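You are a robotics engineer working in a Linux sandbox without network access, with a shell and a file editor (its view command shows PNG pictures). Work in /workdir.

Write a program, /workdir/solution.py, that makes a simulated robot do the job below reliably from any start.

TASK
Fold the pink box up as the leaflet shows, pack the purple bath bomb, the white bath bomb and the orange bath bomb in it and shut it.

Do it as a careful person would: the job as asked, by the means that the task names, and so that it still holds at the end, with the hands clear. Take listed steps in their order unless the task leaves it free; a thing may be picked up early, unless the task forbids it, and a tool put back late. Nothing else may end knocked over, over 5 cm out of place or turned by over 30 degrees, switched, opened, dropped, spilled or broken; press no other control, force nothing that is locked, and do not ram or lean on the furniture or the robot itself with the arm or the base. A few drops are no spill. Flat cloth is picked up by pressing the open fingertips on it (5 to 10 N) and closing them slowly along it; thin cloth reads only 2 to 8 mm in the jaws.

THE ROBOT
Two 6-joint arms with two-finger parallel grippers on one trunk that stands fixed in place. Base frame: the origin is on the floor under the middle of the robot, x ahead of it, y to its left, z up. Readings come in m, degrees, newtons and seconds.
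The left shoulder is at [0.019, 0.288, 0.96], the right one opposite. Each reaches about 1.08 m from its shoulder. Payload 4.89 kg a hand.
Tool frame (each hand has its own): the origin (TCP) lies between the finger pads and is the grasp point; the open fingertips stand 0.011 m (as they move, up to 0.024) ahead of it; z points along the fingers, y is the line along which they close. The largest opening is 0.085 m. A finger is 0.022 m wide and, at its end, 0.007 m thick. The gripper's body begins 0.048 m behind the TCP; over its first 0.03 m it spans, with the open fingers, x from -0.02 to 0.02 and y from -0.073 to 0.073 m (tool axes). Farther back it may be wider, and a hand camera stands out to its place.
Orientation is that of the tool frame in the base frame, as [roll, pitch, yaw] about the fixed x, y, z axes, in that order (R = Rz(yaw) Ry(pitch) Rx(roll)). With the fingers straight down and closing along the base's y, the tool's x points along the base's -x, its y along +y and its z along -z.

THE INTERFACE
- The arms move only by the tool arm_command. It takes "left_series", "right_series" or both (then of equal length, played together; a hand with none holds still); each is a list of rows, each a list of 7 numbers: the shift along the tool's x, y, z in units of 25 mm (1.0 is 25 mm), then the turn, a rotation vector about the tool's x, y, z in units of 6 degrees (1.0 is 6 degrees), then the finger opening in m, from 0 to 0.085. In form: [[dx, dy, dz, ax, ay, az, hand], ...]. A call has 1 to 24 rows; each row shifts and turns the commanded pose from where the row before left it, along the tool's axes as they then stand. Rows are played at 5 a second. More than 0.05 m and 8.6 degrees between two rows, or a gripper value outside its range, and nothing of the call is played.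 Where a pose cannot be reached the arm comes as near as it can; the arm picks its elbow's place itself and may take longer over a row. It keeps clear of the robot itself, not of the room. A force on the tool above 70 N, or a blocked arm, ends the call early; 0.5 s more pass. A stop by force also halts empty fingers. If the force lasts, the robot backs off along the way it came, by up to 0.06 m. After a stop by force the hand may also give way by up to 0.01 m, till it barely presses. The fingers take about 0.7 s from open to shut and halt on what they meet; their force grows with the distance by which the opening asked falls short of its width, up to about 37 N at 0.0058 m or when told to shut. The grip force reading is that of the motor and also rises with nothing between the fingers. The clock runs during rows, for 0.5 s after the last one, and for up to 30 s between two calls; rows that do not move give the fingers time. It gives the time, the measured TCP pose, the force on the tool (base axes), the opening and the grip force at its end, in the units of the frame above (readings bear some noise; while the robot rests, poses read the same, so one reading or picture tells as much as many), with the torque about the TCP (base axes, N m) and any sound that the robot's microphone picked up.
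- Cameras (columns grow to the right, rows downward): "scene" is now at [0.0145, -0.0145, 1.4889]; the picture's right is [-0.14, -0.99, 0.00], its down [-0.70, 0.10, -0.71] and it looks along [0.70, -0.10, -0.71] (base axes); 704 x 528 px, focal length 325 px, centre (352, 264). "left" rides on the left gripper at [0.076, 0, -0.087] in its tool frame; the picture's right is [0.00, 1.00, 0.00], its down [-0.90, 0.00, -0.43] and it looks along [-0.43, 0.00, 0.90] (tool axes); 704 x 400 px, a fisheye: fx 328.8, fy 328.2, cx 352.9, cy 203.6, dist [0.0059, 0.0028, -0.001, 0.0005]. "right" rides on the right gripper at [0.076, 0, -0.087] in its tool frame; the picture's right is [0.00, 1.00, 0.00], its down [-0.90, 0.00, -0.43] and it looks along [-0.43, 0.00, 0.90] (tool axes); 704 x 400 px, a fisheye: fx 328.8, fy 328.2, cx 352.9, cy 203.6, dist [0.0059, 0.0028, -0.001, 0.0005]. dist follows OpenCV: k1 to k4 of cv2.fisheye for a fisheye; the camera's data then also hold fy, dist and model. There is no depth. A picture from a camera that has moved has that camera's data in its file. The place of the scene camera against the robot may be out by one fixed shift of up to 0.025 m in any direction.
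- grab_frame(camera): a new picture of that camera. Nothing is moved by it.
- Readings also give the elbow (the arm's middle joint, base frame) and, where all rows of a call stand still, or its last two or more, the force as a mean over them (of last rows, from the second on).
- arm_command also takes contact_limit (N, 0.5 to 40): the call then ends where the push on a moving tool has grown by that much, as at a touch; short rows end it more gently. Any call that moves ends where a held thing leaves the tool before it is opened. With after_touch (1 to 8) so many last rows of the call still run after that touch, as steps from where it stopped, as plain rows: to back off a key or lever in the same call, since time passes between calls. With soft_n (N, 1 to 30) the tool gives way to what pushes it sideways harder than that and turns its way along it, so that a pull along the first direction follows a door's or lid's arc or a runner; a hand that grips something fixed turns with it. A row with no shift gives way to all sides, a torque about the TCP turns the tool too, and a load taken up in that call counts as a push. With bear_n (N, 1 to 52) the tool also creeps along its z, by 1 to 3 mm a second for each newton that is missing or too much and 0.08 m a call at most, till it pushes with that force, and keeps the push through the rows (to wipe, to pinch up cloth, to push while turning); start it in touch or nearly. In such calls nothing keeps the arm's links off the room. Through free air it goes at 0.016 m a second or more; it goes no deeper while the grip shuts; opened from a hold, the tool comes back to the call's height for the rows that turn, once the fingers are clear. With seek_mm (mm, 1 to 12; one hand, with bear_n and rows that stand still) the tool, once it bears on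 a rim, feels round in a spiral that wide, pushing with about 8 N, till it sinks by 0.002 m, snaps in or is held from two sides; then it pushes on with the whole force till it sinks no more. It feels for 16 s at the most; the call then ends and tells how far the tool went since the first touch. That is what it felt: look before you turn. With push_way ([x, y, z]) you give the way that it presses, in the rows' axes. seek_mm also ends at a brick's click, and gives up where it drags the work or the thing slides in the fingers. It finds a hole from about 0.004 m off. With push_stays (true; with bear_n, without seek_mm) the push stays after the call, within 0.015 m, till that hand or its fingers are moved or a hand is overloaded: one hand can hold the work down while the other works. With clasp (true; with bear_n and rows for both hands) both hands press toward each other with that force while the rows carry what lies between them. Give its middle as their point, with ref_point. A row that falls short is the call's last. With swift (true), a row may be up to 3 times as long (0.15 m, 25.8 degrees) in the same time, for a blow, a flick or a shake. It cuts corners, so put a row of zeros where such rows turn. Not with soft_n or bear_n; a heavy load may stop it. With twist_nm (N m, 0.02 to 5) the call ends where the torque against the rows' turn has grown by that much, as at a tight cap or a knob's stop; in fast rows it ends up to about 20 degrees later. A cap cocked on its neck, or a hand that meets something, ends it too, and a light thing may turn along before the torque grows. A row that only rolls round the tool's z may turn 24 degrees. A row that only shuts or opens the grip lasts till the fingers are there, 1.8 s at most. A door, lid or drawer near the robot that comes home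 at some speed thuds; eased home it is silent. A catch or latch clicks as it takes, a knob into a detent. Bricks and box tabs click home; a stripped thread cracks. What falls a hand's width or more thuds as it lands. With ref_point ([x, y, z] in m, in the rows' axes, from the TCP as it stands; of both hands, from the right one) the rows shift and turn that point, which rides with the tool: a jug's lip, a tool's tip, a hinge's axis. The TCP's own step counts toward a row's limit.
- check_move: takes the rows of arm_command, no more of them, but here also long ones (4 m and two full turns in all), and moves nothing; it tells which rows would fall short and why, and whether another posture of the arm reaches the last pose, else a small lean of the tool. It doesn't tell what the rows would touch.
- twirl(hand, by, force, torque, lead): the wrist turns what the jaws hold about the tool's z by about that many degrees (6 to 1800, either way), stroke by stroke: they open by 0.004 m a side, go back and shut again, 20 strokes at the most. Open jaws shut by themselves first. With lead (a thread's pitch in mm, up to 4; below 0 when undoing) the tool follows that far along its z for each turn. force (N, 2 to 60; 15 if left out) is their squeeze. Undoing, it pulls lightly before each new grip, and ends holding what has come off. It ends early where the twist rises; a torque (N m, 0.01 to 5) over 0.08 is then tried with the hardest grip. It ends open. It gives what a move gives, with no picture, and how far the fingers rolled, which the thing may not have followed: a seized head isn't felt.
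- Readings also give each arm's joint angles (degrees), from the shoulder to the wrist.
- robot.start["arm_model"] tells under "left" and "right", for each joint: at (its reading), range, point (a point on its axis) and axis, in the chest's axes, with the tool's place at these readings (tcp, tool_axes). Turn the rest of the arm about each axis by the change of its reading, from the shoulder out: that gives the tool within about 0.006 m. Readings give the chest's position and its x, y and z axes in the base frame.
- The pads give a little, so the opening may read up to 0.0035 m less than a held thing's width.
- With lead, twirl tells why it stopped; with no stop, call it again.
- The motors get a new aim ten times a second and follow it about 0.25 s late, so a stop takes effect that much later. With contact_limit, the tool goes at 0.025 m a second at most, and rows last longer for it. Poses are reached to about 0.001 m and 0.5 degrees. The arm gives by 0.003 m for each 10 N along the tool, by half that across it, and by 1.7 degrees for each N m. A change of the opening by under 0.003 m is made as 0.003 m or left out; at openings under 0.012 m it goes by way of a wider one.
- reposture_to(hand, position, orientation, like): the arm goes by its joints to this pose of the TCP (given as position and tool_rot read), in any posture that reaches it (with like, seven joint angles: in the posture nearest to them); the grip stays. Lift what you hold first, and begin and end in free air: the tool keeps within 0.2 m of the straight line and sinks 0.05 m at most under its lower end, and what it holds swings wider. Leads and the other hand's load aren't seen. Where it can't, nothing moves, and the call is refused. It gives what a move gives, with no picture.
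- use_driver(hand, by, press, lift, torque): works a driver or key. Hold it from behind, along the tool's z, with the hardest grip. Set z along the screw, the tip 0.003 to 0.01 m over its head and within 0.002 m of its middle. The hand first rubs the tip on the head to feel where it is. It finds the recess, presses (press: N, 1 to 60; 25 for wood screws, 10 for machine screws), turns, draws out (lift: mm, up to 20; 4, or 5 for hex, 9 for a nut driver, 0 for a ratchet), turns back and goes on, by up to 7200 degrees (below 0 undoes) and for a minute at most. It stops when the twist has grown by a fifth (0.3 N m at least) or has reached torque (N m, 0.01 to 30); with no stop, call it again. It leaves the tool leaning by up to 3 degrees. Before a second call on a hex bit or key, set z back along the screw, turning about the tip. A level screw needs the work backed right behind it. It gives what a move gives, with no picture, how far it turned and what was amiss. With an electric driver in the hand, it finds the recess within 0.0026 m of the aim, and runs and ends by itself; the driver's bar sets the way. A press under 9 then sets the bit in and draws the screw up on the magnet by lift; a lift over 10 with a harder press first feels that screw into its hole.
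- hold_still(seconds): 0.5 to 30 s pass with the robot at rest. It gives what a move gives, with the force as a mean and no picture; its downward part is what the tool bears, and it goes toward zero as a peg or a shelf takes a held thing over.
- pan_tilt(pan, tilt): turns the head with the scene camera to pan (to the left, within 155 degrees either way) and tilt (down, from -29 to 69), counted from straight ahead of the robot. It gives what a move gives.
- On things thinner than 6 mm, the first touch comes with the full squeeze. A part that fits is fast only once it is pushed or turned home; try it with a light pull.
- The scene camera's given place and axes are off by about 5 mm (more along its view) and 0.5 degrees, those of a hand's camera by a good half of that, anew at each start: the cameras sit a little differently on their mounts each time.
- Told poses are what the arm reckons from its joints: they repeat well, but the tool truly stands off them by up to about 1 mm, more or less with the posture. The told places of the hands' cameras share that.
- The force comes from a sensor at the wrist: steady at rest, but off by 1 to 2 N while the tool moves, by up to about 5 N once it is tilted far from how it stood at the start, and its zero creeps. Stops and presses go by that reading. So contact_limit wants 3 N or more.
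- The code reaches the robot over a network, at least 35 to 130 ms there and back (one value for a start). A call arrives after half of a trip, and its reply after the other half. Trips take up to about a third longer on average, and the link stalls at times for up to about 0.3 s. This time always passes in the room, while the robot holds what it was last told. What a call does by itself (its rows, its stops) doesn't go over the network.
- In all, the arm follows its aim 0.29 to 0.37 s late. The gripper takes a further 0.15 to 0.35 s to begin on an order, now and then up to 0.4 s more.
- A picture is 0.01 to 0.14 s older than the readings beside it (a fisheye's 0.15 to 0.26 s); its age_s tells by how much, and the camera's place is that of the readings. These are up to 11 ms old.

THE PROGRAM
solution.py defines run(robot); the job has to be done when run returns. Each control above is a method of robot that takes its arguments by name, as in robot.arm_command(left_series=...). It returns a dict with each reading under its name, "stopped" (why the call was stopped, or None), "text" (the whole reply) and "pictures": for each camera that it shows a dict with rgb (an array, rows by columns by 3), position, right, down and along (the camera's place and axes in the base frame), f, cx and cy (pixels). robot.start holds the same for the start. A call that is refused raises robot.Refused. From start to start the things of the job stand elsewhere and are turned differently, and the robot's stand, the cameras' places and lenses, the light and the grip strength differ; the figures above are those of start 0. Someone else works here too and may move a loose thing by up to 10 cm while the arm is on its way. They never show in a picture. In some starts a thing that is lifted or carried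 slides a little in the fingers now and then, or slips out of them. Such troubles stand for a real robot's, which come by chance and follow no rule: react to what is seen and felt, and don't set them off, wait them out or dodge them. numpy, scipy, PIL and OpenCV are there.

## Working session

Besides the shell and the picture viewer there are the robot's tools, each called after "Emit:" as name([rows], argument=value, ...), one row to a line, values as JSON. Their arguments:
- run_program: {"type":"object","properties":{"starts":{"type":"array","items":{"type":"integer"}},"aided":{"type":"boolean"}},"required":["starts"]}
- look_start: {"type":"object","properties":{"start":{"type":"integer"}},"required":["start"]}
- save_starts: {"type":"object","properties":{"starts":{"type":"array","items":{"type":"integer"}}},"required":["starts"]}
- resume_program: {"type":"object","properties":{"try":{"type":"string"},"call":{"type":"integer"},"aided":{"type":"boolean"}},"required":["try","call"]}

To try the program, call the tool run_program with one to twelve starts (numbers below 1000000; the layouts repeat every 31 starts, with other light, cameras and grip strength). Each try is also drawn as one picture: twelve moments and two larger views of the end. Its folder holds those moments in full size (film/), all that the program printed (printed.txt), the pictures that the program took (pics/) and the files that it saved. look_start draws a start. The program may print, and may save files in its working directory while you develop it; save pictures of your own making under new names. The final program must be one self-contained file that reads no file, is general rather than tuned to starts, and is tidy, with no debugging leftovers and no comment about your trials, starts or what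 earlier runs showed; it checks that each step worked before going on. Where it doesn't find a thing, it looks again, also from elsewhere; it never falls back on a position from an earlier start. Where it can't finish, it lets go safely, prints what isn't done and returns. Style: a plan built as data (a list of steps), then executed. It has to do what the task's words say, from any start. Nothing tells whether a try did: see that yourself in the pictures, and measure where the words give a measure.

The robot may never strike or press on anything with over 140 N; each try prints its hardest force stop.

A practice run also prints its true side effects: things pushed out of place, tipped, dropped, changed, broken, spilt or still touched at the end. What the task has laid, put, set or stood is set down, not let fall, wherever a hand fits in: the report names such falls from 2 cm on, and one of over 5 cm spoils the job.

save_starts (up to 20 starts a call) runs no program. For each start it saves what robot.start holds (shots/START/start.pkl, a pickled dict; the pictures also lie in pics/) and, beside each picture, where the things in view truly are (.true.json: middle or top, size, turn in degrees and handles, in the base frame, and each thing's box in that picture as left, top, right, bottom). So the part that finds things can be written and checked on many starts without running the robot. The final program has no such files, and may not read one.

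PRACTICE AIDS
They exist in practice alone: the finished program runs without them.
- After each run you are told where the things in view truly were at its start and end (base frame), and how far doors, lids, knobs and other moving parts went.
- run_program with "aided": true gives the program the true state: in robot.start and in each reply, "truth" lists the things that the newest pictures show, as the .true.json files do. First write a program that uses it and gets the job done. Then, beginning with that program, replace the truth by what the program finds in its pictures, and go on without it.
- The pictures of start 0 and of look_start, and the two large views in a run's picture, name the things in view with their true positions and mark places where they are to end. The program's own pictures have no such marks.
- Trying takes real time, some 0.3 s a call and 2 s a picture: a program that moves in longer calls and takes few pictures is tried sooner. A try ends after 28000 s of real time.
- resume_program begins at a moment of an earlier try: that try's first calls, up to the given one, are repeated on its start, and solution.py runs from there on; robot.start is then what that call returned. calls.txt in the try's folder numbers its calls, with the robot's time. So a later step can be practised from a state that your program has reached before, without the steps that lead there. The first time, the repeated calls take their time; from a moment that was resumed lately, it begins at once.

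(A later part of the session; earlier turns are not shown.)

```bash
cd /workdir && cat src/d_strokes.py src/e_places.py
```

```text
# ------------------------------------------------------- strokes: ways given in the box frame

CLEAR = 0.09                        # a height that clears the walls and the bath bombs


def leaning(angle, tool):
    """The tool with its body leant toward the front of the box (below 0: toward the lid)."""
    return rot(X, angle) @ tool


def on_corner(point, tool, toward):
    """The way that puts the lower edge of the shut fingertips that faces `toward` at this point."""
    corners = tip_corners(tool)
    along = np.cross(Z, toward)
    lowest = corners[corners[:, 2] < corners[:, 2].min() + 1e-4].mean(0)
    return point - toward * (corners @ toward).max() - Z * lowest[2] - along * (lowest @ along), tool, 0.0


def resting(point, tool):
    """The way in which the shut fingertips just rest on this point's height."""
    return np.asarray(point, float) - Z * tip_corners(tool)[:, 2].min(), tool, 0.0


Hold = namedtuple("Hold", "hand way force view")   # view: the y that the other hand looks at meanwhile
HOLD_FLOOR = Hold("right", resting((0, 0, CARD), leaning(40, DOWN)), 45, 0.09)
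HOLD_INNER_WALL = Hold("right", resting((0, -0.176, CARD), leaning(35, DOWN)), 40, 0.0)
HOLD_TRAY = Hold("left", resting((0, 0.02, CARD), leaning(-35, DOWN)), 45, -0.11)
HOLD_LID = Hold("right", resting((0, 0.19, CARD), leaning(30, DOWN)), 45, 0.22)
HOLD_WALL = Hold("right", (np.array([0, -0.0936, 0.052]), leaning(15, ACROSS["right"]), 0.0), 30, 0.16)


class Crease(namedtuple("Crease", "hand hold hinge out length tool push lift shorten")):
    """A panel that lies flat is prised up by the friction of a fingertip pushed on its free edge."""

    def at(self, out, up):
        return on_corner(np.array([*self.hinge, up]) + self.out * out, self.tool, -self.out)

    def prise(self, radius, depth):
        angles = np.arange(5, self.lift + 1, 5)
        radii = radius - self.shorten * np.minimum(angles / 20, 1)
        return [self.at(r * cosd(a), r * sind(a) - depth) for a, r in zip(angles, radii)]

    def back_off(self):
        radius, angle = self.length + 0.008, self.lift - 10
        return [self.at(radius * cosd(angle), radius * sind(angle)), self.at(radius, radius * sind(angle) - 0.01)]

    def behind(self, angle):
        """The fingertip on the outer face of the panel while that stands at this angle."""
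        radius = self.length - 0.009
        lift = np.interp(angle, [60, 100], [0, CARD / 2])
        return self.at(radius * cosd(angle) + lift * sind(angle), 0.001 + radius * sind(angle) - lift * cosd(angle))

    def bend(self, peak):
        return [self.at(self.length + 0.006, 0.008)] + [self.behind(a) for a in [*np.arange(15, peak, 7.5), peak]]

    def unbend(self, peak):
        last, out = (90, 0.025) if peak > 125 else (40, 0.05)
        ways = [self.behind(angle) for angle in np.linspace(peak, last, 6)[1:]]
        return ways + [self.at(out, self.length - 0.005), self.at(out + 0.005, CLEAR)]

    def key_ways(self):
        return [self.at(self.length + 0.008, up) for up in (0.0, CLEAR)] + [self.behind(150)]


SIDE_TOOL, WING_TOOL = leaning(-18, ACROSS["left"]), leaning(-15, ACROSS["left"])
CREASES = {
    "near side": Crease("left", HOLD_FLOOR, (-0.0815, 0.02), -X, 0.0512, SIDE_TOOL, 16, 70, 0.003),
    "far side": Crease("left", HOLD_FLOOR, (0.0815, 0.02), X, 0.0512, SIDE_TOOL, 17, 70, 0.005),
    "inner wall": Crease("right", HOLD_TRAY, (0, -0.1374), -Y, 0.054, DOWN, 12, 60, 0.005),
    "near wing": Crease("left", HOLD_LID, (-0.077, 0.235), -X, 0.042, WING_TOOL, 13, 70, 0.004),
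    "far wing": Crease("left", HOLD_LID, (0.077, 0.235), X, 0.042, WING_TOOL, 14, 70, 0.005),
    "flap": Crease("left", HOLD_LID, (0, 0.3008), Y, 0.042, DOWN, 12, 70, 0.003),
    "lid": Crease("left", HOLD_WALL, (0, 0.1377), Y, 0.1645, ACROSS["left"], 10, 40, 0.001),
}


def ear_stroke(name, gap):
    """One finger sweeps the ear round the corner; then the jaws pinch it toward its side, down to `gap`."""
    sx, sy = (1 if "far" in name else -1), (1 if "back" in name else -1)
    tool = rot(Y, -6 - 6 * sx) @ WING_TOOL

    def finger(x, beyond, z, opening):
        return np.array([sx * (x + opening / 2), sy * (0.083 + beyond), z]), tool, opening

    def sweep(angle):
        x = 0.0925 + 0.0015 * cosd(angle) - 0.042 * sind(angle)
        beyond = 0.011 + 0.042 * cosd(angle) + 0.0015 * sind(angle)
        z = np.interp(angle, [-30, 15], [0.013, 0.019])   # rising, so that the ear's foot clears the flat wall
        return finger(x, beyond, z, float(np.interp(angle, [-45, 45], [0.012, 0.06])))

    def pinch(opening):
        return finger(0.084 - opening, -0.02, 0.022, opening)

    round_ = [finger(0.14, 0.035, 0.013, 0.012)] + [sweep(angle) for angle in range(-45, 91, 15)]
    round_ += [finger(0.052, 0.003, 0.019, opening) for opening in (0.05, 0.05, 0.04, 0.04, 0.04)]
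    round_ += [finger(0.052, -0.012, 0.022, 0.04), finger(0.052, -0.02, 0.022, 0.034)]
    squeeze = [pinch(opening) for opening in np.linspace(0.030, gap, 4)] + [pinch(gap)] * 20
    leave = [pinch(opening) for opening in np.linspace(gap, 0.034, 4)]
    leave += [finger(0.05, 0, 0.022, 0.034), finger(0.05, 0.025, 0.027, 0.034), finger(0.055, 0.035, CLEAR, 0.034)]
    return round_, squeeze, leave


def front_finger(y, z, lean, edge=1):
    """The right hand's shut fingertips with their rear edge (below 0: their front edge) at y, z."""
    back = edge * FINGER_HALF_WIDTH
    return np.array([0, y - back * cosd(lean), z - back * sind(lean)]), leaning(lean, ACROSS["right"]), 0.0


def front_jaws(y, z, turn=12, tilt=30, gap=0.07, lean=-2):
    """One fingertip's front corner at y, z on the inner wall; by default the other one is over the wall top."""
    tool = leaning(lean, rot(Y, -tilt) @ rot(Z, -turn) @ ACROSS["right"])
    return np.array([0, y, z]) - tool @ (FINGER_HALF_WIDTH, gap / 2, 0), tool, gap


def front_stroke():
    """From under the prised inner wall: raise the front wall and tip the inner wall over into the box."""
    under = [front_finger(-0.205, 0.06, 20), front_finger(-0.195, 0.01, 20), front_finger(-0.177, 0.01, 20)]
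    up = [front_finger(-0.0865 - radius * cosd(angle), radius * sind(angle), 20) for angle, radius in
          ((15, 0.086), (30, 0.083), (45, 0.083), (60, 0.084), (75, 0.085), (90, 0.085), (100, 0.085))]
    over = [front_finger(-0.083 - 0.037 * cosd(angle) - CARD / 2 * sind(angle),
                         WALL_TOP + 0.037 * sind(angle) - CARD / 2 * cosd(angle),
                         float(np.interp(angle, [135, 165, 180], [20, 10, 0])), np.sign(180 - angle))
            for angle in range(135, 226, 15)]
    spread = [front_jaws(-0.058, 0.032, *share * np.array([12, 30, 0.07, -2])) for share in np.linspace(0, 1, 9)]
    return under, up + over + spread


def front_stroke_again():
    """As front_stroke, for a front wall that has sprung half open: the jaws go astride it."""
    astride = [front_jaws(y, z, 90, 0, gap, lean) for y, z, gap, lean in
               ((-0.09, 0.1, 0.06, 40), (-0.09, 0.069, 0.06, 40), (-0.079, 0.06, 0.045, 40), (-0.064, 0.053, 0.04, 20),
                (-0.05, 0.042, 0.036, 0), (-0.055, 0.033, 0.033, 0), (-0.058, 0.03, 0.033, 0))]
    spread = [front_jaws(-0.06, 0.03, turn, tilt, gap, 0) for turn, tilt, gap in
              ((84, 4, 0.04), (78, 8, 0.05), (72, 13, 0.06), (66, 18, 0.07), (60, 24, 0.08), (45, 30, 0.08))]
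    return astride[:2], astride[2:] + spread + [front_jaws(-0.06, 0.03)]


def front_press(deeper):
    """Push the inner wall upright against the ears, and only then press the wall top down."""
    push = [front_jaws(-0.083 - deeper, 0.023)] * 2
    push += [front_jaws(y - deeper, z) for y, z in np.linspace((-0.084, 0.021), (-0.088, 0.011), 6)]
    return push + [front_jaws(-0.088 - deeper, -0.005 - 1.5 * deeper)] * 3


def wall_grip(z, gap):
    """The right hand's jaws astride the near side."""
    return np.array([-0.0815, -0.03, z]), leaning(20, ACROSS["right"]), gap


def on_lid(wall, lid, along, lean, slant=0.0, gap=0.0):
    """The left hand with one fingertip on the lid's outer face, 31 mm in from the near edge.

    wall and lid are the angles of the back wall and the lid, and `along` counts from the lid's hinge.
    The other fingertip lies `gap` away, round the near edge by `slant`.
    """
    up = np.array([0, cosd(wall + lid), sind(wall + lid)])
    normal = np.cross(up, X)
    hinge = np.array([0, 0.0866 + 0.0511 * cosd(wall), CARD / 2 + 0.0511 * sind(wall)])
    touch = hinge + up * along + normal * CARD / 2 - X * 0.0474
    closing, inward = X * cosd(slant) + normal * sind(slant), X * sind(slant) - normal * cosd(slant)
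    pointing, across = inward * cosd(lean) - up * sind(lean), up * cosd(lean) + inward * sind(lean)
    tool = np.column_stack([np.cross(closing, pointing), closing, pointing])
    return touch - closing * gap / 2 - across * FINGER_HALF_WIDTH, tool, gap


def on_wing(wall, lid, along, lean, wing):
    """As on_lid, with the other fingertip holding the near wing at this angle."""
    across = 0.0296 + 0.033 * cosd(wing) + CARD / 2 * sind(wing)
    down = CARD / 2 + 0.033 * sind(wing) - CARD / 2 * cosd(wing)
    return on_lid(wall, lid, along, lean, np.degrees(np.arctan2(down, across)), float(np.hypot(across, down)))


def lid_stroke():
    """From under the prised lid: raise it, hold the near wing in and lead both wings into the box."""
    tool = leaning(-25, ACROSS["left"])
    under = [(np.array([-0.0474, y, z]), tool, 0.0) for y, z in ((0.325, 0.04), (0.325, 0.0085), (0.29, 0.0085))]
    up = [on_lid(wall, lid, along, 135 - wall - lid) for wall, lid, along in
          ((5, 12, 0.125), (15, 16, 0.118), (30, 20, 0.12), (45, 25, 0.123), (60, 30, 0.126), (72, 33, 0.13),
           (76, 33, 0.13))]
    up += [on_lid(76, 33, 0.13, 26, gap=gap) for gap in (0.01, 0.02, 0.03, 0.04, 0.05, 0.06, 0.063, 0.063, 0.063)]
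    tuck = [on_wing(*pose) for pose in
            ((76, 33, 0.13, 26, 40), (76, 33, 0.13, 26, 55), (77, 33, 0.13, 25, 70), (78, 33, 0.131, 24, 85),
             (79, 33, 0.132, 23, 100), (80, 33, 0.132, 22, 108)) for _ in range(2)]
    enter = [on_wing(*pose, 108) for pose in ((84, 34, 0.134, 17), (86, 42, 0.135, 7), (88, 50, 0.135, 0),
                                              (88, 62, 0.135, 0))]
    free = [on_wing(88, 62, 0.135, 0, wing) for wing in (85, 85, 60, 60)]
    free += [on_lid(88, 64, 0.135, 0, -8, gap) for gap in (0.06, 0.055, 0.04, 0.03, 0.02, 0.01, 0.0, 0.0)]
    return under, up, tuck, enter, free + [on_lid(88, 73, 0.135, 0)]


# --------------------------------------------------------------- where the box has to stand

Stage = namedtuple("Stage", "ways rests")   # the ways of each hand; the points that need the table under them
FLOOR_CORNERS = [(sx * 0.0815, sy * 0.0865, 0) for sx in (-1, 1) for sy in (-1, 1)]
EARS = [f"{where} {end} ear" for end in ("back", "front") for where in ("far", "near")]


def stage(creases=(), holds=(), left=(), right=(), rests=()):
    ways = {"left": list(left), "right": list(right)}
    for name in creases:
        ways[CREASES[name].hand] += CREASES[name].key_ways()
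    holds = [*holds, *(CREASES[name].hold for name in creases)]
    for hold in holds:
        ways[hold.hand] += [hold.way, (hold.way[0] + Z * CLEAR, *hold.way[1:])]
    return Stage(ways, np.array([*FLOOR_CORNERS, *rests, *(hold.way[0] for hold in holds)]))


def stages():
    ear_ways = [way for name in EARS for way in ear_stroke(name, 0.02)[0][::2]]
    ear_ways += [(tip + Z * 0.077, tool, gap) for tip, tool, gap in (ear_stroke(name, 0.02)[0][0] for name in EARS)]
    packing = [(np.array([x, y, z]), DOWN, 0.05) for x, y in ((0.04, -0.01), (0, 0.052)) for z in (0.005, 0.07)]
    lid_ways = [way for part in lid_stroke() for way in part[::3]]
    return {
        "tray": stage(("near side", "far side", "inner wall"), [HOLD_INNER_WALL], ear_ways,
                      [way for part in (*front_stroke(), front_press(0)) for way in part[::2]], [(-0.05, -0.2, 0)]),
        "wings": stage(("near wing", "far wing", "flap"), rests=[(-0.06, 0.31, 0), (-0.06, 0.14, 0)]),
        "pack": stage(right=packing),
        "lid": stage(("lid",), left=lid_ways, rests=[(-0.05, 0.33, 0)]),
    }


def rim_points(angles):
    """Points along the edges of all panels, in the box frame."""
    return np.vstack([RIMS[name][0] @ axes.T + origin for name, (axes, origin) in panel_poses(angles).items()])


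def margins(work, table, origins, yaw):
    """The least that is to spare for this work, in reach, table and room, with the box at these origins."""
    turn, spare = rot(Z, yaw), []
    for hand, ways in work.ways.items():
        if ways:
            tips, tools, gaps = (np.array(part) for part in zip(*ways))
            tips = origins[:, None] + tips @ turn.T
            reach, roll = wrist_state(hand, tips, turn @ tools, gaps)
            spare += [reach.min(1) - 0.012, (168 - np.abs(roll).max(1)) / 500, table.room(tips).min(1) - 0.09]
    spare.append(table.inside(origins[:, None] + work.rests @ turn.T).min(1) - 0.008)
    return np.min(spare, 0)


def crowding(work, angles, origins, yaw, points):
    """How deep these points, taken as bath bombs, lie in the way of the box or of the fingers that work on it."""
    low = [tip for ways in work.ways.values() for tip, _, _ in ways if tip[2] < 0.035]
    local = (points[None] - origins[:, None]) @ rot(Z, yaw)
    outline = rim_points(angles)
    beside = np.maximum(outline.min(0) - local, local - outline.max(0))[..., :2].max(-1)
    fingers = np.linalg.norm((local[:, :, None] - low)[..., :2], axis=-1).min(-1)
    return np.maximum(np.maximum(0.05 - beside, 0.07 - fingers), 0)


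def best_place(works, table, box, angles, bombs):
    """The place for the box that suits the first of these works best, and those after it if it can."""
    best, best_score = box, -np.inf
    origins = level_grid(box.origin, 0.25, 0.01).reshape(-1, 3)
    origins = origins[(table.inside(origins) > 0.08) & (table.frame.local(origins)[:, 0] < 0.24)]
    points = np.array([bomb.middle for bomb in bombs]).reshape(-1, 3)
    for yaw in table.frame.yaw + np.arange(-20, 31, 5):
        score = np.minimum(margins(works[0], table, origins, yaw), 0.02)
        for later in works[1:]:
            score += 0.2 * np.clip(margins(later, table, origins, yaw), -0.01, 0.015)
        score -= 0.15 * crowding(works[0], angles, origins, yaw, points).sum(1)
        score -= 0.005 * np.linalg.norm(origins - box.origin, axis=1) + 0.0001 * abs(yaw - 0.8 * table.frame.yaw)
        if score.max() > best_score:
            best, best_score = Frame(*origins[np.argmax(score)], yaw), score.max()
    return best


def reaching(hand, point):
    """The tool leant toward the shoulder, which lets the arm reach far."""
    return rot(Z, bearing(point - SHOULDER[hand])) @ rot(Y, -25) @ DOWN


def gaze(hand, target, azimuth, distance, gap=0.0):
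    """A way from which the hand's camera sees the target, leant toward the shoulder as far as the reach needs."""
    out = bearing(target - SHOULDER[hand])
    for lean in range(0, 55, 5):
        tool = rot(heading(out + 90), -lean) @ rot(Z, azimuth) @ DOWN
        camera = target - distance * tool @ (-sind(13), 0, cosd(13))
        way = camera + tool @ (-0.076, 0, 0.087 + finger_reach(gap)), tool, gap
        if wrist_state(hand, *way)[0] > 0.025:
            break
    return way


# ------------------------------------------------------------------- gripping the bath bombs

GRIP_HEIGHT, JAW_PLAY = 0.004, 0.011
Grip = namedtuple("Grip", "middle azimuth lean width")   # azimuth: where the tool points when it leans


def grip_way(grip, gap):
    tool = rot(Z, grip.azimuth) @ rot(Y, -grip.lean) @ DOWN
    tip = grip.middle + heading(grip.azimuth) * 0.012 * sind(grip.lean)
    tip = tip + Z * (GRIP_HEIGHT + FINGER_HALF_WIDTH * abs(sind(grip.lean)))
    return tip + tool[:, 2] * (finger_reach(gap) - finger_reach(grip.width)), tool, gap


def gripper_points(way):
    """Points that outline the lower parts of the gripper."""
    tip, tool, gap = way
    rings = [(0.011, gap / 2, 0), (0.011, gap / 2 + 0.007, 0), (0.011, gap / 2 + 0.0125, 0.006),
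             (0.011, gap / 2 + 0.0125, 0.02), (0.019, gap / 2 + 0.0125, 0.038), (0.015, gap / 2 + 0.022, 0.042),
             (0.015, gap / 2 + 0.031, 0.042), (0.019, 0.073, 0.07), (0.019, 0.055, 0.07)]
    points = [(i * x, j * y, -back) for x, y, back in rings for i in (-1, 0, 1) for j in (-1, 1)]
    points += [(x, y, -0.1) for x in (-0.056, 0.062, 0.08, 0.098) for y in (-0.025, 0, 0.025)]
    return tip + np.array(points) @ tool.T


class Relief:
    """How high the box and the bath bombs stand, with a margin round them."""

    CELL, SPAN = 0.001, 0.7

    def __init__(self, state, bombs, margin):
        box = frame_of(state)
        self.corner = box.origin - self.SPAN * (X + Y)
        shapes = [box.point((RIMS[name][0] + Z * CARD / 2) @ axes.T + origin)
                  for name, (axes, origin) in panel_poses(state).items()]
        shapes += [bomb.outline + Z * BOMB_HEIGHT for bomb in bombs]
        self.heights = np.full((int(2 * self.SPAN / self.CELL),) * 2, box.origin[2], np.float32)
        for shape in sorted(shapes, key=lambda shape: shape[:, 2].max()):
            polygon, height = [self.cells(shape)[:, ::-1].copy()], float(shape[:, 2].max())
            cv2.fillPoly(self.heights, polygon, height)
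            cv2.polylines(self.heights, polygon, True, height, max(1, int(2 * margin / self.CELL)))

    def cells(self, points):
        cells = np.round((points - self.corner)[..., :2] / self.CELL).astype(np.int32)
        return np.clip(cells, 0, len(self.heights) - 1)

    def at(self, points):
        cells = self.cells(points)
        return self.heights[cells[..., 0], cells[..., 1]]

    def clears(self, points):
        return (points[..., 2] > self.at(points)).all(-1)


def level_grips(bomb):
    """The ways to close the jaws across a bath bomb, each with how far its faces slant against the pads."""
    for azimuth in range(-90, 90, 10):
        along, closing = heading(azimuth), heading(azimuth + 90)
        u, v = (bomb.outline - bomb.middle) @ along, (bomb.outline - bomb.middle) @ closing
        for aside in (0.0, -0.005, 0.005):
            bands = [v[np.abs(u - aside - shift) < 0.004] for shift in (-0.007, 0, 0.007)]
            if all(len(band) for band in bands):
                high, low = np.array([(band.max(), band.min()) for band in bands]).T
                slant = np.degrees(np.arctan(max(abs(high[2] - high[0]), abs(low[2] - low[0])) / 0.014))
                middle = bomb.middle + along * aside + closing * (high.max() + low.min()) / 2
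                yield Grip(middle, azimuth, 0, high.max() - low.min()), slant + 600 * abs(aside)


def workable(way, table, relief):
    reach, roll = wrist_state("right", way[0] + Z * np.array([[0], [0.03]]), *way[1:])
    points = gripper_points(way)
    return reach.min() > 0.012 and abs(roll).max() < 166 and table.room(points).min() > 0.02 and relief.clears(points)


def choose_grip(bomb, table, relief, leans, most_slant):
    """The steadiest grip on this bath bomb that the right hand can reach without touching anything else."""
    out, choices = bearing(bomb.middle - SHOULDER["right"]), []
    for grip, slant in level_grips(bomb):
        if slant <= most_slant and grip.width < OPEN - JAW_PLAY:
            for lean in leans:
                for azimuth in (grip.azimuth, grip.azimuth + 180):
                    cost = slant + 700 * grip.width + 0.4 * abs(lean) + 0.03 * abs(wrap(azimuth - out))
                    choices.append((cost, grip._replace(azimuth=azimuth, lean=lean)))
    for _, grip in sorted(choices, key=lambda choice: choice[0]):
        if workable(grip_way(grip, grip.width + JAW_PLAY), table, relief):
            return grip
    return None


def carried(bomb, grip, goal):
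    """The bath bomb as it stands once the hand has taken it from one grip to the other."""
    turn = rot(Z, goal.azimuth - grip.azimuth)
    return Bomb(*(goal.middle + (points - grip.middle) @ turn.T for points in bomb[:2]), True)


def choose_goal(bomb, grip, goals, table, relief):
    """The first of these grips at which the bath bomb can be set down and let go."""
    for goal in goals:
        if relief.clears(carried(bomb, grip, goal).outline + Z * 0.002):
            if workable(grip_way(goal, grip.width + 0.007), table, relief):
                return goal
    return None


def in_tray(box, points, slack=0.0):
    """Whether these points lie on the floor of the box, out of the way of the lid's wings and flap."""
    local = box.local(points)
    return bool((np.abs(local[..., :2] - (0, 0.005)) < 0.073 + slack).all())
```

```bash
cd /workdir && sed -n 1,330p src/f_job.py
```

```text
# ------------------------------------------------------------------------------------- the job

BERTHS = {"purple": ((0.045, -0.02), 0), "white": ((0.0, 0.056), 90), "orange": ((-0.045, -0.02), 0)}   # spot and turn
CAMERA_SPREADS = {"scene": [0.015] * 3 + [0.5] * 3 + [0.01], **dict.fromkeys(HANDS, [0.003] * 3 + [0.3] * 3 + [0.01])}
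LOCKED = {"front wall": 89.5, "wall top": 82.0, "inner wall": 97.0}
SPRUNG = [{"front wall": float(angle), "wall top": 30.0, "inner wall": 72.0} for angle in range(40, 80, 5)]
LID_IN = [{"back wall": 90.0, "lid": float(lid), "near wing": 88.0} for lid in range(57, 96, 3)]
LID_OUT = [{"back wall": float(wall), "lid": float(lid), "near wing": 54.0}
           for wall in range(0, 80, 8) for lid in range(8, 50, 8)]
FITS = 0.03                         # the misfit up to which a picture agrees with the model


class Job:
    def __init__(self, robot):
        self.robot, self.arms, self.stages = robot, Arms(robot), stages()
        self.state = dict.fromkeys([*PLACE, *PANELS, *(key for camera in CAMERA_SPREADS for key in mount(camera))], 0.0)
        self.rest_height = max(self.arms.tip(hand)[2] for hand in HANDS) + 0.04
        self.shapes = [{}]   # the sets of panel angles between which the next look has to decide
        self.table, self.held, self.anchor, self.carrying = None, None, None, None
        self.bombs, self.packed, self.deeper = {}, [], dict.fromkeys(PANELS, 0.0)

    @property
    def box(self):
        return frame_of(self.state)

    def loose(self):
        return [colour for colour in self.bombs if colour not in self.packed]

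    def bombs_with(self, state):
        """The bath bombs as they stand with the box in this state: what is packed goes along with it."""
        old, new = self.box, frame_of(state)
        return {colour: Bomb(*(new.point(old.local(points)) for points in bomb[:2]), True)
                if colour in self.packed else bomb for colour, bomb in self.bombs.items()}

    def adopt(self, state):
        self.bombs, self.state = self.bombs_with(state), state

    # ---- moving

    def move(self, hand, ways, step=0.04, **options):
        return self.arms.move(hand, [self.box.way(way) for way in ways], step, **options)

    def clear_height(self):
        """A height of the fingertips that clears the box as it now stands."""
        return self.state["z"] + max(CLEAR, rim_points(self.state)[:, 2].max() + 0.025)

    def travel(self, hand, way):
        self.arms.travel({hand: self.box.way(way)}, self.clear_height())

    def lower(self, hand, way):
        """Lowers a hand to this way, feeling over the last stretch for anything under it."""
        self.travel(hand, (way[0] + Z * 0.027, *way[1:]))
        if self.move(hand, [way], contact_limit=8):
            raise Trouble("something is under the fingers")

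    def park(self, *hands):
        rests = {hand: (np.array([0.56, 0.36 * SIDE[hand], self.rest_height]), DOWN, 0.0) for hand in hands}
        away = {hand: way for hand, way in rests.items() if np.linalg.norm(self.arms.way(hand)[0] - way[0]) > 0.02}
        if away:
            self.arms.travel(away, self.clear_height())

    def press(self, ways, force):
        """Presses the shut fingertips of one or both hands down at these ways of the base frame."""
        arms = self.arms

        def raised(height):
            return {hand: (tip + Z * height, tool, gap) for hand, (tip, tool, gap) in ways.items()}

        lowest = min(tip[2] for tip, _, _ in ways.values())
        arms.travel(raised(self.state["z"] + 0.075 - lowest), self.clear_height())
        if arms.play({hand: [way] for hand, way in raised(0.005).items()}, contact_limit=8):
            raise Trouble("something is under the fingers")
        idle = {hand: arms.force(hand) for hand in ways}
        arms.play({hand: [way] for hand, way in raised(-force * GIVE).items()}, 0.005)
        eased = {}
        for hand in ways:
            tip, tool, gap = arms.way(hand)
            felt = arms.force(hand) - idle[hand]
            eased[hand] = [(tip + np.clip((felt - force * Z) * (0.0003, 0.0003, GIVE), -0.006, 0.006), tool, gap)]
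        arms.play(eased, 0.005)
        if any((arms.force(hand) - idle[hand])[2] < 0.5 * force for hand in ways):
            raise Trouble("the fingers found nothing to press on")

    def release(self):
        """Takes the holding hand off the box."""
        if self.held:
            hand, self.held = self.held.hand, None
            self.arms.shift(hand, Z * 0.03, 0.015)

    def hold(self, hold):
        """Has one hand hold the box down, and makes sure that it does so at the right spot."""
        if self.held is hold and np.linalg.norm(self.box.point(hold.way[0]) - self.arms.tip(hold.hand)) < 0.012:
            return
        if self.held:
            self.park(OTHER[self.held.hand])
        self.release()
        self.park(OTHER[hold.hand])
        before = self.box
        self.press({hold.hand: self.box.way(hold.way)}, hold.force)
        self.held = hold
        self.look()
        if before.distance(self.box) > 0.012:
            raise Trouble("the box has moved")

    def follow_holder(self):
        """Moves the box's place along with the fingers that hold it."""
        old, self.anchor = self.anchor, self.arms.tip(self.held.hand)
        self.adopt({**self.state, **dict(zip("xy", self.box.origin + self.anchor - old))})

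    def withdraw(self):
        """Puts back what is carried and takes both hands clear, the working hand first."""
        if self.carrying:
            self.set_down()
        hands = (OTHER[self.held.hand], self.held.hand) if self.held else HANDS
        self.held = None
        for hand in hands:
            self.park(hand)

    # ---- looking

    def picture(self, camera):
        reply = self.robot.grab_frame(camera=camera)
        spheres = np.vstack([arm_spheres(self.robot.start["arm_model"][hand], self.arms.last, hand) for hand in HANDS])
        return Picture(camera, reply["pictures"][camera], np.array([self.state[key] for key in mount(camera)]), spheres)

    def view(self, hand, target, azimuth, distance, gap=0.0):
        way = gaze(hand, target, azimuth, distance, gap)
        self.arms.play({hand: self.arms.route(hand, way, self.clear_height()) + [way] * 2}, 0.045)
        self.arms.sync(hand)
        return self.picture(hand)

    def without_bombs(self, picture, state):
        hidden = [(*bomb.middle + Z * 0.011, 0.042) for bomb in self.bombs_with(state).values()]
        return picture.without(hidden + ([(*self.arms.tip("right"), 0.045)] if self.carrying else []))

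    def rough_state(self, picture, loose):
        """The box in the best of the shapes that it may have, near its known place or, if `loose`, farther off."""
        picture = self.without_bombs(picture, self.state)
        state = best_shape(picture, self.state, self.shapes)
        if loose:
            state = best_shape(picture, find_moved(picture, state), self.shapes)
        return best_shape(picture, fit([picture], state, dict(x=0.01, y=0.01, yaw=2), (4, 4, 4)), self.shapes)

    def see_box(self, picture, loose=False):
        """Fits the box to a picture. Tells whether it fits."""
        state = self.rough_state(picture, loose)
        picture = self.without_bombs(picture, state)
        spreads = {name: 10 if name in self.shapes[0] else 2 for name in PANELS if abs(state[name]) > 5}
        state = fit([picture], state, dict(spreads, x=0.01, y=0.01, yaw=2), (2, 2, 1, 1))
        if misfit(picture, state) > FITS:
            return False
        self.adopt(state)
        self.shapes, self.anchor = [{}], self.held and self.arms.tip(self.held.hand)
        return True

    def look(self, hand="right", y=0.02):
        """Measures where the box stands and what shape it has, with the hand that does not hold it."""
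        if self.held:
            hand, y = OTHER[self.held.hand], self.held.view
        distance = max(0.29, self.clear_height() - self.state["z"] + 0.115)
        for turn, farther in ((0, 0.0), (0, 0.02), (-30 * SIDE[hand], 0.04)):
            picture = self.view(hand, self.box.point((0, y, 0.01)), self.box.yaw + turn, distance + farther)
            if self.see_box(picture) or self.see_box(picture, loose=True):
                self.see_bombs(picture, self.loose())
                return picture
        raise Trouble("the box does not look as it should")

    def overview(self):
        """With the hands parked, finds the box again in the head's picture. Names the loose bath bombs it shows."""
        picture = self.picture("scene")

        def doubt(state):
            return misfit(self.without_bombs(picture, state), state)

        if doubt(self.state) > FITS / 3:
            self.adopt(min([self.state, self.rough_state(picture, False), self.rough_state(picture, True)], key=doubt))
        return [colour for colour in BERTHS if colour not in self.packed and self.search(picture, colour)]

    def search(self, picture, colour):
        """Looks for a bath bomb all over the table. Tells whether the picture shows it."""
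        bomb = see_bomb(picture, colour, self.box.origin, 0.65, self.table.holds)
        if bomb:
            self.bombs[colour] = bomb
        return bool(bomb)

    def recover(self):
        """After a trouble: takes the hands clear and finds everything anew."""
        self.withdraw()
        if self.table:
            self.overview()
            self.look("left", 0.05)

    def feel_height(self):
        """Measures the height of the table by a touch of the left hand on the blank."""
        point = self.box.point((0, 0.04, CARD))
        tip, tool, gap = resting(point, reaching("left", point))
        self.arms.travel({"left": (tip + Z * 0.03, tool, gap)}, self.clear_height())
        if not self.arms.shift("left", Z * -0.06, contact_limit=5):
            raise Trouble("the fingers did not meet the blank")
        self.arms.shift("left", Z * -0.003)
        self.state["z"] += self.arms.tip("left")[2] - tip[2]

    def survey(self):
        """Finds the blank, measures the cameras against it, then finds the table and the bath bombs."""
        self.park(*HANDS)
        pan, tilt = self.robot.start["head pan, tilt"]
        for aside, down in ((25, 0), (-25, 0), (0, 15), (0, -15), (0, 0)):
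            found = find_blank(self.picture("scene"), self.state)
            if found:
                break
            self.arms.last = self.robot.pan_tilt(pan=pan + aside, tilt=min(tilt + down, 69))
        else:
            raise Trouble("no flat pink blank is in sight")
        self.state, pictures = found, []
        for hand, spots in (("left", (0.1, 0.22, 0.0)), ("right", (0.0, -0.12, -0.04))):
            for y, turn, distance in zip(spots, (0, 75, -75), (0.36, 0.27, 0.3)):
                target = self.box.point((0, y, 0))
                pictures.append(self.view(hand, target, bearing(target - SHOULDER[hand]) + turn * SIDE[hand], distance))
                if len(pictures) == 1:
                    self.state = fit(pictures, self.state, dict(x=0.1, y=0.1, z=0.03, yaw=15), (8,) * 6 + (4, 4, 2))
            if hand == "left":
                self.feel_height()
            self.park(hand)
        pictures.append(self.picture("scene"))
        spreads = dict(x=0.02, y=0.02, yaw=3)
        for camera, spread in CAMERA_SPREADS.items():
            spreads.update(zip(mount(camera), spread))
        told = {key: value if key in PLACE else 0.0 for key, value in self.state.items()}
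        state = fit(pictures, self.state, spreads, (8, 4, 4, 2, 2, 1, 1, 1), told)
        if max(misfit(picture, state) for picture in pictures) > FITS / 3:
            raise Trouble("the pictures of the blank do not agree")
        self.state = state
        pictures[-1].offset = np.array([state[key] for key in mount("scene")])
        self.table = Table(pictures[-1], self.box)
        self.overview()

    # ---- placing the box

    def place(self, name):
        """Sees to it that the box stands where the hands reach all that this stage needs."""
        works = list(self.stages.values())[list(self.stages).index(name):]

        def spare(place):
            return margins(works[0], self.table, place.origin[None], place.yaw)[0]

        def depth(colour, place):
            return crowding(works[0], self.state, place.origin[None], place.yaw, self.bombs[colour].middle[None]).max()

        def suits(least):
            return spare(self.box) > least and all(depth(colour, self.box) < 0.012 for colour in self.loose())

        if suits(0.0 if self.held else 0.008):
            return
        goal = best_place(works, self.table, self.box, self.state, [self.bombs[colour] for colour in self.loose()])
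        for colour in self.loose():
            if depth(colour, goal) > 0.012:
                self.withdraw()
                self.set_aside(colour, goal)
        lead = 1.0   # the blank slips under the fingers, so they have to go farther than it
        for _ in range(6):
            start = self.box
            if goal.distance(start) < 0.012 or suits(0.015):
                return
            self.withdraw()
            if self.state["front wall"] > 84:
                self.drag(goal)
            else:
                self.slide(start.toward(goal, lead))
                lead = min(1.5, lead * start.distance(goal) / max(start.distance(self.box), 0.001))
            self.park("right")
            self.look("left", 0.08)
        raise Trouble("the box does not slide along")

    def drag(self, goal):
        """Takes the box by its near side and draws it along the table to its goal."""
        start, grip = self.box, wall_grip(0.036, 0.0)
        self.lower("right", wall_grip(0.036, 0.028))
        self.move("right", [grip] * 6)
        count = int(start.distance(goal) / 0.015) + 2
        self.arms.move("right", [start.toward(goal, share).way(grip) for share in np.linspace(0, 1, count + 1)[1:]])
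        self.adopt({**self.state, **dict(zip(PLACE, (*goal.origin, goal.yaw)))})
        self.move("right", [wall_grip(0.036, 0.028)] * 5 + [wall_grip(CLEAR, 0.028)], 0.015)

    def slide(self, goal):
        """Slides the blank to its goal under the fingertips of both hands."""
        front = (-0.02, -0.112, CARD) if self.state["front wall"] < 10 else (0.02, 0, CARD)
        start, ways = self.box, {}
        for hand, point in (("left", (-0.01, 0.19, CARD)), ("right", front)):
            ways[hand] = resting(start.point(point), reaching(hand, start.point(point)))
        self.press(ways, 10)
        count = int(start.distance(goal) / 0.025) + 2
        for hand in HANDS:
            tip, tool, gap = self.arms.way(hand)
            way = start.local(tip), start.axes.T @ tool, gap
            ways[hand] = [start.toward(goal, share).way(way) for share in np.linspace(0, 1, count + 1)[1:]]
        self.arms.play(ways)
        self.adopt({**self.state, **dict(zip(PLACE, (*goal.origin, goal.yaw)))})
        self.arms.play({hand: [(series[-1][0] + Z * 0.02, *series[-1][1:])] for hand, series in ways.items()}, 0.01)

    # ---- folding

    def meet_edge(self, crease):
        """Pushes a fingertip on the free edge of a flat panel. Gives the radius and the depth that it is sent to."""
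        hand, beside, out = crease.hand, crease.length + 0.006, self.box.axes @ crease.out
        self.lower(hand, crease.at(beside, 0.004))
        idle, depth = self.arms.force(hand), 0.0012
        rise = 0.00012 * crease.push * max(out @ heading(bearing(self.arms.tip(hand) - SHOULDER[hand])), 0)
        for _ in range(8):
            radius = crease.length - 0.0004 * crease.push
            self.move(hand, [crease.at(beside, -depth)], 0.003)
            self.move(hand, [crease.at(crease.length, -depth), crease.at(radius, -depth - rise)], 0.003)
            felt = (self.arms.force(hand) - idle) @ out
            if felt < 0.45 * crease.push:   # it has slid over the card
                depth += 0.0015
            elif (self.arms.tip(hand) - self.box.point(crease.at(crease.length, 0)[0])) @ out > 0.0005:
                depth -= 0.0012             # it has met the edge of the table, or the card stands a little raised
            else:
                break
            self.move(hand, [crease.at(beside, max(0.002, -depth))], 0.006)
        else:
            raise Retry("the finger does not find the edge of the card")
        for _ in range(2):
            if felt < crease.push - 2:
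                radius -= (crease.push - felt) * 0.00055
                self.move(hand, [crease.at(radius, -depth - rise)], 0.003)
                felt = (self.arms.force(hand) - idle) @ out
        return radius, depth + rise

    def prise(self, crease):
```

```bash
cd /workdir && sed -n 331,700p src/f_job.py; cat src/g_plan.py
```

```text
        """Carries the free edge of a flat panel up by friction and backs off. Tells whether it came."""
        self.move(crease.hand, crease.prise(*self.meet_edge(crease)))
        loaded = self.arms.force(crease.hand)
        self.move(crease.hand, crease.back_off()[:1], 0.02)
        self.follow_holder()
        return np.linalg.norm(loaded - self.arms.force(crease.hand)) > 4

    def fold(self, name, stage_name, peak, least):
        """Bends a panel over to `peak`, from where it has to spring back no farther than to `least`."""
        crease, peak = CREASES[name], min(peak + self.deeper[name], 175)
        self.place(stage_name)
        self.hold(crease.hold)
        self.shapes = swing(name, 125)
        if self.state[name] > 20:
            self.travel(crease.hand, crease.at(crease.length + 0.008, CLEAR))
        elif self.prise(crease):
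            self.move(crease.hand, crease.back_off()[1:], 0.02)
        else:
            self.look()
            raise Retry(f"the {name} slipped off the finger")
        self.move(crease.hand, crease.bend(peak))
        if peak > 125:
            self.arms.wait(10)
        self.move(crease.hand, crease.unbend(peak), 0.02)
        self.state[name] = least + 4.0
        self.state.update({ear: -14.0 for ear in EARS if PANELS[ear].parent == name})
        self.look()
        if self.state[name] < least:
            self.deeper[name] += (least + 1 - self.state[name]) / 0.6 if self.state[name] > 20 else 0
            raise Retry(f"the {name} stands at only {self.state[name]:.0f} degrees")

    def fold_ear(self, name):
        self.place("tray")
        self.hold(HOLD_FLOOR if "back" in name else HOLD_INNER_WALL)
        self.shapes = [{name: -14.0}, *swing(name, 110)]
        sweep, squeeze, leave = ear_stroke(name, 0.02 - self.deeper[name])
        self.lower("left", sweep[0])
        if self.move("left", sweep[1:8], 0.005, contact_limit=14):
            raise Trouble(f"the {name} is stuck")
        self.move("left", sweep[8:], 0.008)
        self.move("left", squeeze + leave, 0.015)
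        self.state[name] = 85.0
        self.look()
        if self.state[name] < 76:
            self.deeper[name] = min(self.deeper[name] + 0.003 * (self.state[name] > 50), 0.009)
            raise Retry(f"the {name} stands at only {self.state[name]:.0f} degrees")

    def prise_open(self, name, stage_name, rest):
        """Leaves a panel standing off the table at about `rest`, so that a finger fits under it."""
        self.place(stage_name)
        self.hold(CREASES[name].hold)
        self.shapes = swing(name, 60)
        if self.state[name] < 0.6 * rest and self.prise(CREASES[name]):
            self.state[name], self.shapes = rest, [{}]
        self.look()
        if self.state[name] < 0.6 * rest:
            raise Retry(f"the {name} did not come up")

    def lock_front(self):
        """Raises the front wall and rolls the inner wall over the ears till its tabs click into the floor."""
        self.place("tray")
        self.hold(HOLD_TRAY)
        if self.state["front wall"] < 20 and self.state["inner wall"] < 13:
            self.prise_open("inner wall", "tray", 22.0)
        if self.state["front wall"] < 84:
            under, over = front_stroke_again() if self.state["front wall"] > 20 else front_stroke()
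            self.shapes = [LOCKED, *SPRUNG, {name: self.state[name] for name in LOCKED}]
            self.travel("right", under[0])
            self.move("right", under[1:], 0.012)
            self.move("right", over, 0.008)
            self.move("right", [front_jaws(-0.07, 0.028), front_jaws(-0.079, 0.026)], 0.003)
            self.arms.sounds = ""
            for deeper in (0.0, 0.003, 0.006):
                if self.arms.sounds.count("click") < 2:
                    self.move("right", front_press(deeper), 0.003)
            self.move("right", [front_jaws(-0.072, 0.028), front_jaws(-0.05, 0.04)], 0.008)
            self.state.update(LOCKED, **{name: 89.0 for name in PANELS if "side" in name or "front ear" in name})
            self.look()
        if self.state["front wall"] < 84:
            raise Retry("the front wall did not lock")

    def tuck_lid(self):
        """Raises the back wall and the lid and leads the wings into the box."""
        if self.state["back wall"] + self.state["lid"] < 5.5:
            self.prise_open("lid", "lid", 9.0)
        under, up, tuck, enter, free = lid_stroke()
        self.travel("left", under[0])
        self.state.update({"back wall": 40.0, "lid": 25.0})   # where they spring to if the stroke is cut short
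        self.shapes = LID_IN + LID_OUT
        self.move("left", under[1:])
        self.move("left", up + tuck, 0.015)
        self.move("left", enter, 0.008)
        self.move("left", free, 0.01)
        self.state.update(LID_IN[5])

    def shut(self):
        """Tucks the lid in, unless its wings are in the box already, and presses it home."""
        if self.state["back wall"] < 80:
            self.place("lid")
            self.hold(HOLD_WALL)
        if self.state["back wall"] < 80:
            self.tuck_lid()
        else:
            self.travel("left", on_lid(90, self.state["lid"] - 8, 0.135, 0))
        if self.held:
            self.release()
            self.arms.shift("right", self.box.axes @ (0, -0.12, 0.03), 0.02)
        self.move("left", [on_lid(90, lid, 0.135, 0) for lid in (82, 88, 92, 94)], 0.005)
        self.arms.wait(10)
        self.move("left", [on_lid(90, 85, 0.135, 0)], 0.005)
        self.state["lid"], self.shapes = 90.0, LID_IN + LID_OUT
        self.park("right")
        self.look("left", -0.05)
        if self.state["lid"] < 86:
            raise Retry("the lid does not stay shut")

    # ---- packing

    def find(self, colour):
        """Looks at a bath bomb from close above, and for it from farther off if it is not there."""
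        for attempt in range(5):
            if colour in self.bombs:
                near = self.bombs[colour].middle
                out = bearing(near - SHOULDER["right"])
                picture = self.view("right", near, out + 40 * (attempt // 2) * (-1) ** attempt, 0.23)
                if colour in self.see_bombs(picture, {colour, *self.loose()}):
                    if self.bombs[colour].whole and np.linalg.norm(self.bombs[colour].middle - near) < 0.04:
                        return self.bombs[colour]
                    continue
            self.park(*HANDS)
            if colour not in self.overview():
                target = self.box.point((0.02, -0.03 - 0.1 * attempt, 0))
                self.search(self.view("right", target, self.box.yaw, 0.36), colour)
        raise Trouble(f"the {colour} bath bomb is not to be found")

    def see_bombs(self, picture, colours):
        """Takes over those of these bath bombs that a hand's picture shows near where they were, and names them."""
        seen = []
        for colour in colours:
            known = self.bombs[colour]
            near = np.array([*known.middle[:2], self.state["z"] + CARD * in_tray(self.box, known.middle)])
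            steep = unit(picture.pose()[0] - near)[2] > 0.6
            if steep and picture.sample(picture.open_view, known.outline[None]).min() > 0.5:
                bomb = see_bomb(picture, colour, near, 0.14, self.table.holds)
                if bomb and (bomb.whole or np.linalg.norm(bomb.middle - near) > 0.04):
                    self.bombs[colour] = bomb
                    seen.append(colour)
        return seen

    def relief(self, but, margin):
        return Relief(self.state, [bomb for colour, bomb in self.bombs.items() if colour != but], margin)

    def grip_for(self, colour, leans, most_slant):
        for margin in (0.005, 0.002):
            grip = choose_grip(self.bombs[colour], self.table, self.relief(colour, margin), leans, most_slant)
            if grip:
                return grip
        return None

    def pick(self, colour, grip):
        arms, way = self.arms, grip_way(grip, grip.width + JAW_PLAY)
        arms.travel({"right": (way[0] + Z * 0.03, *way[1:])}, self.clear_height() - 0.015)
        if arms.move("right", [way], contact_limit=5):
            raise Trouble(f"the fingers met something over the {colour} bath bomb")
        arms.move("right", [grip_way(grip, 0.0)] * 5)
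        if arms.gap("right") < 0.7 * grip.width:
            arms.move("right", [way] * 4)
            raise Trouble(f"the fingers missed the {colour} bath bomb")
        self.carrying = colour, grip

    def gripping(self):
        return self.arms.gap("right") > 0.012

    def carry(self, goal):
        """Takes the gripped bath bomb to a spot over its goal, clear of all that lies between."""
        colour, (tip, tool, gap) = self.carrying[0], grip_way(goal, 0.0)
        path = np.linspace(self.arms.tip("right"), tip, 100)
        low = self.state["z"] + BOMB_HEIGHT + CARD
        heights = np.maximum(self.relief(colour, 0.06).at(path), low)
        stays_low = max(path[0, 2], heights[:20].max()) <= low < heights.max()
        legs = [(np.argmax(heights > low) - 1, low)] if stays_low else []
        for end, height in legs + [(-1, heights.max())]:
            point = np.array([*path[end, :2], height + 0.014 + tip[2] - goal.middle[2]])
            self.arms.move("right", self.arms.route("right", (point, tool, gap), point[2]), 0.025)
            if not self.gripping():
                raise Trouble(f"the {colour} bath bomb slipped out")

    def touch_down(self):
        """Lowers the gripped bath bomb till it meets something. Tells whether that is the table or the box's floor."""
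        self.arms.shift("right", Z * (self.state["z"] - self.arms.way("right")[0][2] - 0.006), contact_limit=4)
        return self.arms.tip("right")[2] < self.state["z"] + BOMB_HEIGHT

    def set_down(self, goal=None):
        """Stands the gripped bath bomb at the goal under it or, failing that, where it came from. Lets go of it."""
        arms, (colour, grip) = self.arms, self.carrying
        if self.gripping():
            if not (goal and self.touch_down()):
                goal = grip
                self.carry(goal)
                self.touch_down()
            self.bombs[colour] = carried(self.bombs[colour], grip, goal)
            (place, tool, _), gap = arms.aim["right"], min(max(arms.gap("right"), grip.width - 0.005) + 0.009, OPEN)
            arms.move("right", [(place + tool[:, 2] * finger_reach(gap), tool, gap)] * 4)
        self.carrying = None
        arms.shift("right", Z * 0.03, 0.015)

    def set_aside(self, colour, box_goal):
        """Moves a bath bomb to a free spot within easy reach, out of the way of the box."""
        self.park("left")
        bomb = self.find(colour)
        grip = self.grip_for(colour, (0, 15, -15, 28, -30, -38, -45), 35)
        if not grip:
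            raise Trouble(f"the fingers have no room round the {colour} bath bomb")
        spots = level_grid(self.box.origin, 0.6, 0.02).reshape(-1, 3)
        spots = spots[(self.table.inside(spots) > 0.07) & (self.table.room(spots) > 0.14)]
        spots = spots[wrist_state("right", spots, DOWN, 0.05)[0] > 0.05]
        for place in (self.box, box_goal):
            spots = spots[place.local(spots)[:, 1] < rim_points(self.state)[:, 1].min() - 0.11]
        others = [other.middle for name, other in self.bombs.items() if name != colour]
        spots = sorted(spots, key=lambda spot: np.linalg.norm(spot - bomb.middle)
                       + sum(10 * max(0.11 - np.linalg.norm(spot - other), 0) for other in others))
        turn = grip.azimuth - bearing(bomb.middle - SHOULDER["right"])
        goals = (grip._replace(middle=spot, azimuth=bearing(spot - SHOULDER["right"]) + turn) for spot in spots)
        goal = choose_goal(bomb, grip, goals, self.table, self.relief(colour, 0.006))
        if not goal:
            raise Trouble(f"there is no free spot for the {colour} bath bomb")
        self.pick(colour, grip)
        self.carry(goal)
        self.set_down(goal)

    def berth(self, colour, grip):
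        """The goal nearest to the spot and turn meant for it at which the gripped bath bomb fits into the box."""
        bomb, box, (spot, turn) = self.bombs[colour], self.box, BERTHS[colour]
        points = sorted(level_grid(Z * CARD, 0.06, 0.003).reshape(-1, 3), key=lambda p: np.linalg.norm(p[:2] - spot))
        for margin, beside in ((0.005, True), (0.003, True), (0.004, False)):
            relief = self.relief(colour, margin) if beside else Relief(self.state, [], margin)
            goals = (grip._replace(middle=box.point(point), azimuth=box.yaw + azimuth)
                     for azimuth in (turn, 90 - turn) for point in points)
            goal = choose_goal(bomb, grip, (goal for goal in goals if in_tray(box, carried(bomb, grip, goal).outline)),
                               self.table, relief)
            if goal:
                return goal
        raise Trouble(f"the {colour} bath bomb finds no room in the box")

    def bring(self, goal):
        """Carries the gripped bath bomb over its goal in the box, following the box if that moves. Gives the goal."""
        self.carry(goal)
        for _ in range(3):
            before, picture = self.box, self.picture("right")
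            if not self.see_box(picture):
                self.look()
            goal = goal._replace(middle=self.box.point(before.local(goal.middle)),
                                 azimuth=goal.azimuth + self.box.yaw - before.yaw)
            self.carry(goal)
            if before.distance(self.box) < 0.006:
                return goal
        raise Trouble("the box does not stay in its place")

    def lies_in_box(self, colour):
        return in_tray(self.box, self.bombs[colour].outline, 0.005)

    def pack(self, colour):
        self.place("pack")
        if self.held:
            self.withdraw()
        self.park("left")
        self.find(colour)
        if not self.lies_in_box(colour):
            grip = self.grip_for(colour, (0,), 20)
            if not grip:
                self.set_aside(colour, self.box)
                self.find(colour)
                grip = self.grip_for(colour, (0,), 35)
            if not grip:
                raise Trouble(f"the fingers have no room round the {colour} bath bomb")
            goal = self.berth(colour, grip)
            self.pick(colour, grip)
            self.set_down(self.bring(goal))
            self.see_bombs(self.look(), self.packed)
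            if not self.lies_in_box(colour):
                raise Retry(f"the {colour} bath bomb does not lie in the box")
        self.packed.append(colour)

    def check_packing(self):
        """Looks into the box once more and packs again what does not lie in it."""
        self.see_bombs(self.look(), self.packed)
        self.packed = [colour for colour in self.packed if self.lies_in_box(colour)]
        for colour in self.loose():
            self.pack(colour)


# ------------------------------------------------------------------------------------ the plan

Step = namedtuple("Step", "title action arguments")
PLAN = [
    Step("find the blank and the bath bombs", Job.survey, ()),
    Step("fold up the near side", Job.fold, ("near side", "tray", 157, 81)),
    Step("fold up the far side", Job.fold, ("far side", "tray", 157, 81)),
    *(Step(f"fold in the {name}", Job.fold_ear, (name,)) for name in EARS),
    Step("prise up the inner wall", Job.prise_open, ("inner wall", "tray", 22.0)),
    Step("roll the front wall over and lock it", Job.lock_front, ()),
    Step("crease the near wing", Job.fold, ("near wing", "wings", 95, 38)),
    Step("fold up the far wing", Job.fold, ("far wing", "wings", 160, 86)),
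    Step("fold up the flap", Job.fold, ("flap", "wings", 168, 96)),
    *(Step(f"pack the {colour} bath bomb", Job.pack, (colour,)) for colour in BERTHS),
    Step("make sure that all three lie in the box", Job.check_packing, ()),
    Step("prise up the lid", Job.prise_open, ("lid", "lid", 9.0)),
    Step("shut the lid", Job.shut, ()),
]


def carry_out(job, step, robot):
    """Tries a step a few times. Gives None if it worked, else what last went wrong."""
    trouble = None
    for _ in range(5):
        try:
            if trouble and not isinstance(trouble, Retry):
                job.recover()
            step.action(job, *step.arguments)
            return None
        except (Trouble, robot.Refused) as error:
            trouble = error
    return trouble


def run(robot):
    job = Job(robot)
    for index, step in enumerate(PLAN):
        trouble = carry_out(job, step, robot)
        if trouble:
            print(f"Stopped: {trouble}. Not done: {', '.join(rest.title for rest in PLAN[index:])}.")
            break
    else:
        print("The box is folded, packed and shut.")
    try:
        job.withdraw()
    except (Trouble, robot.Refused) as error:
        print(f"The hands could not be taken fully clear: {error}.")
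```

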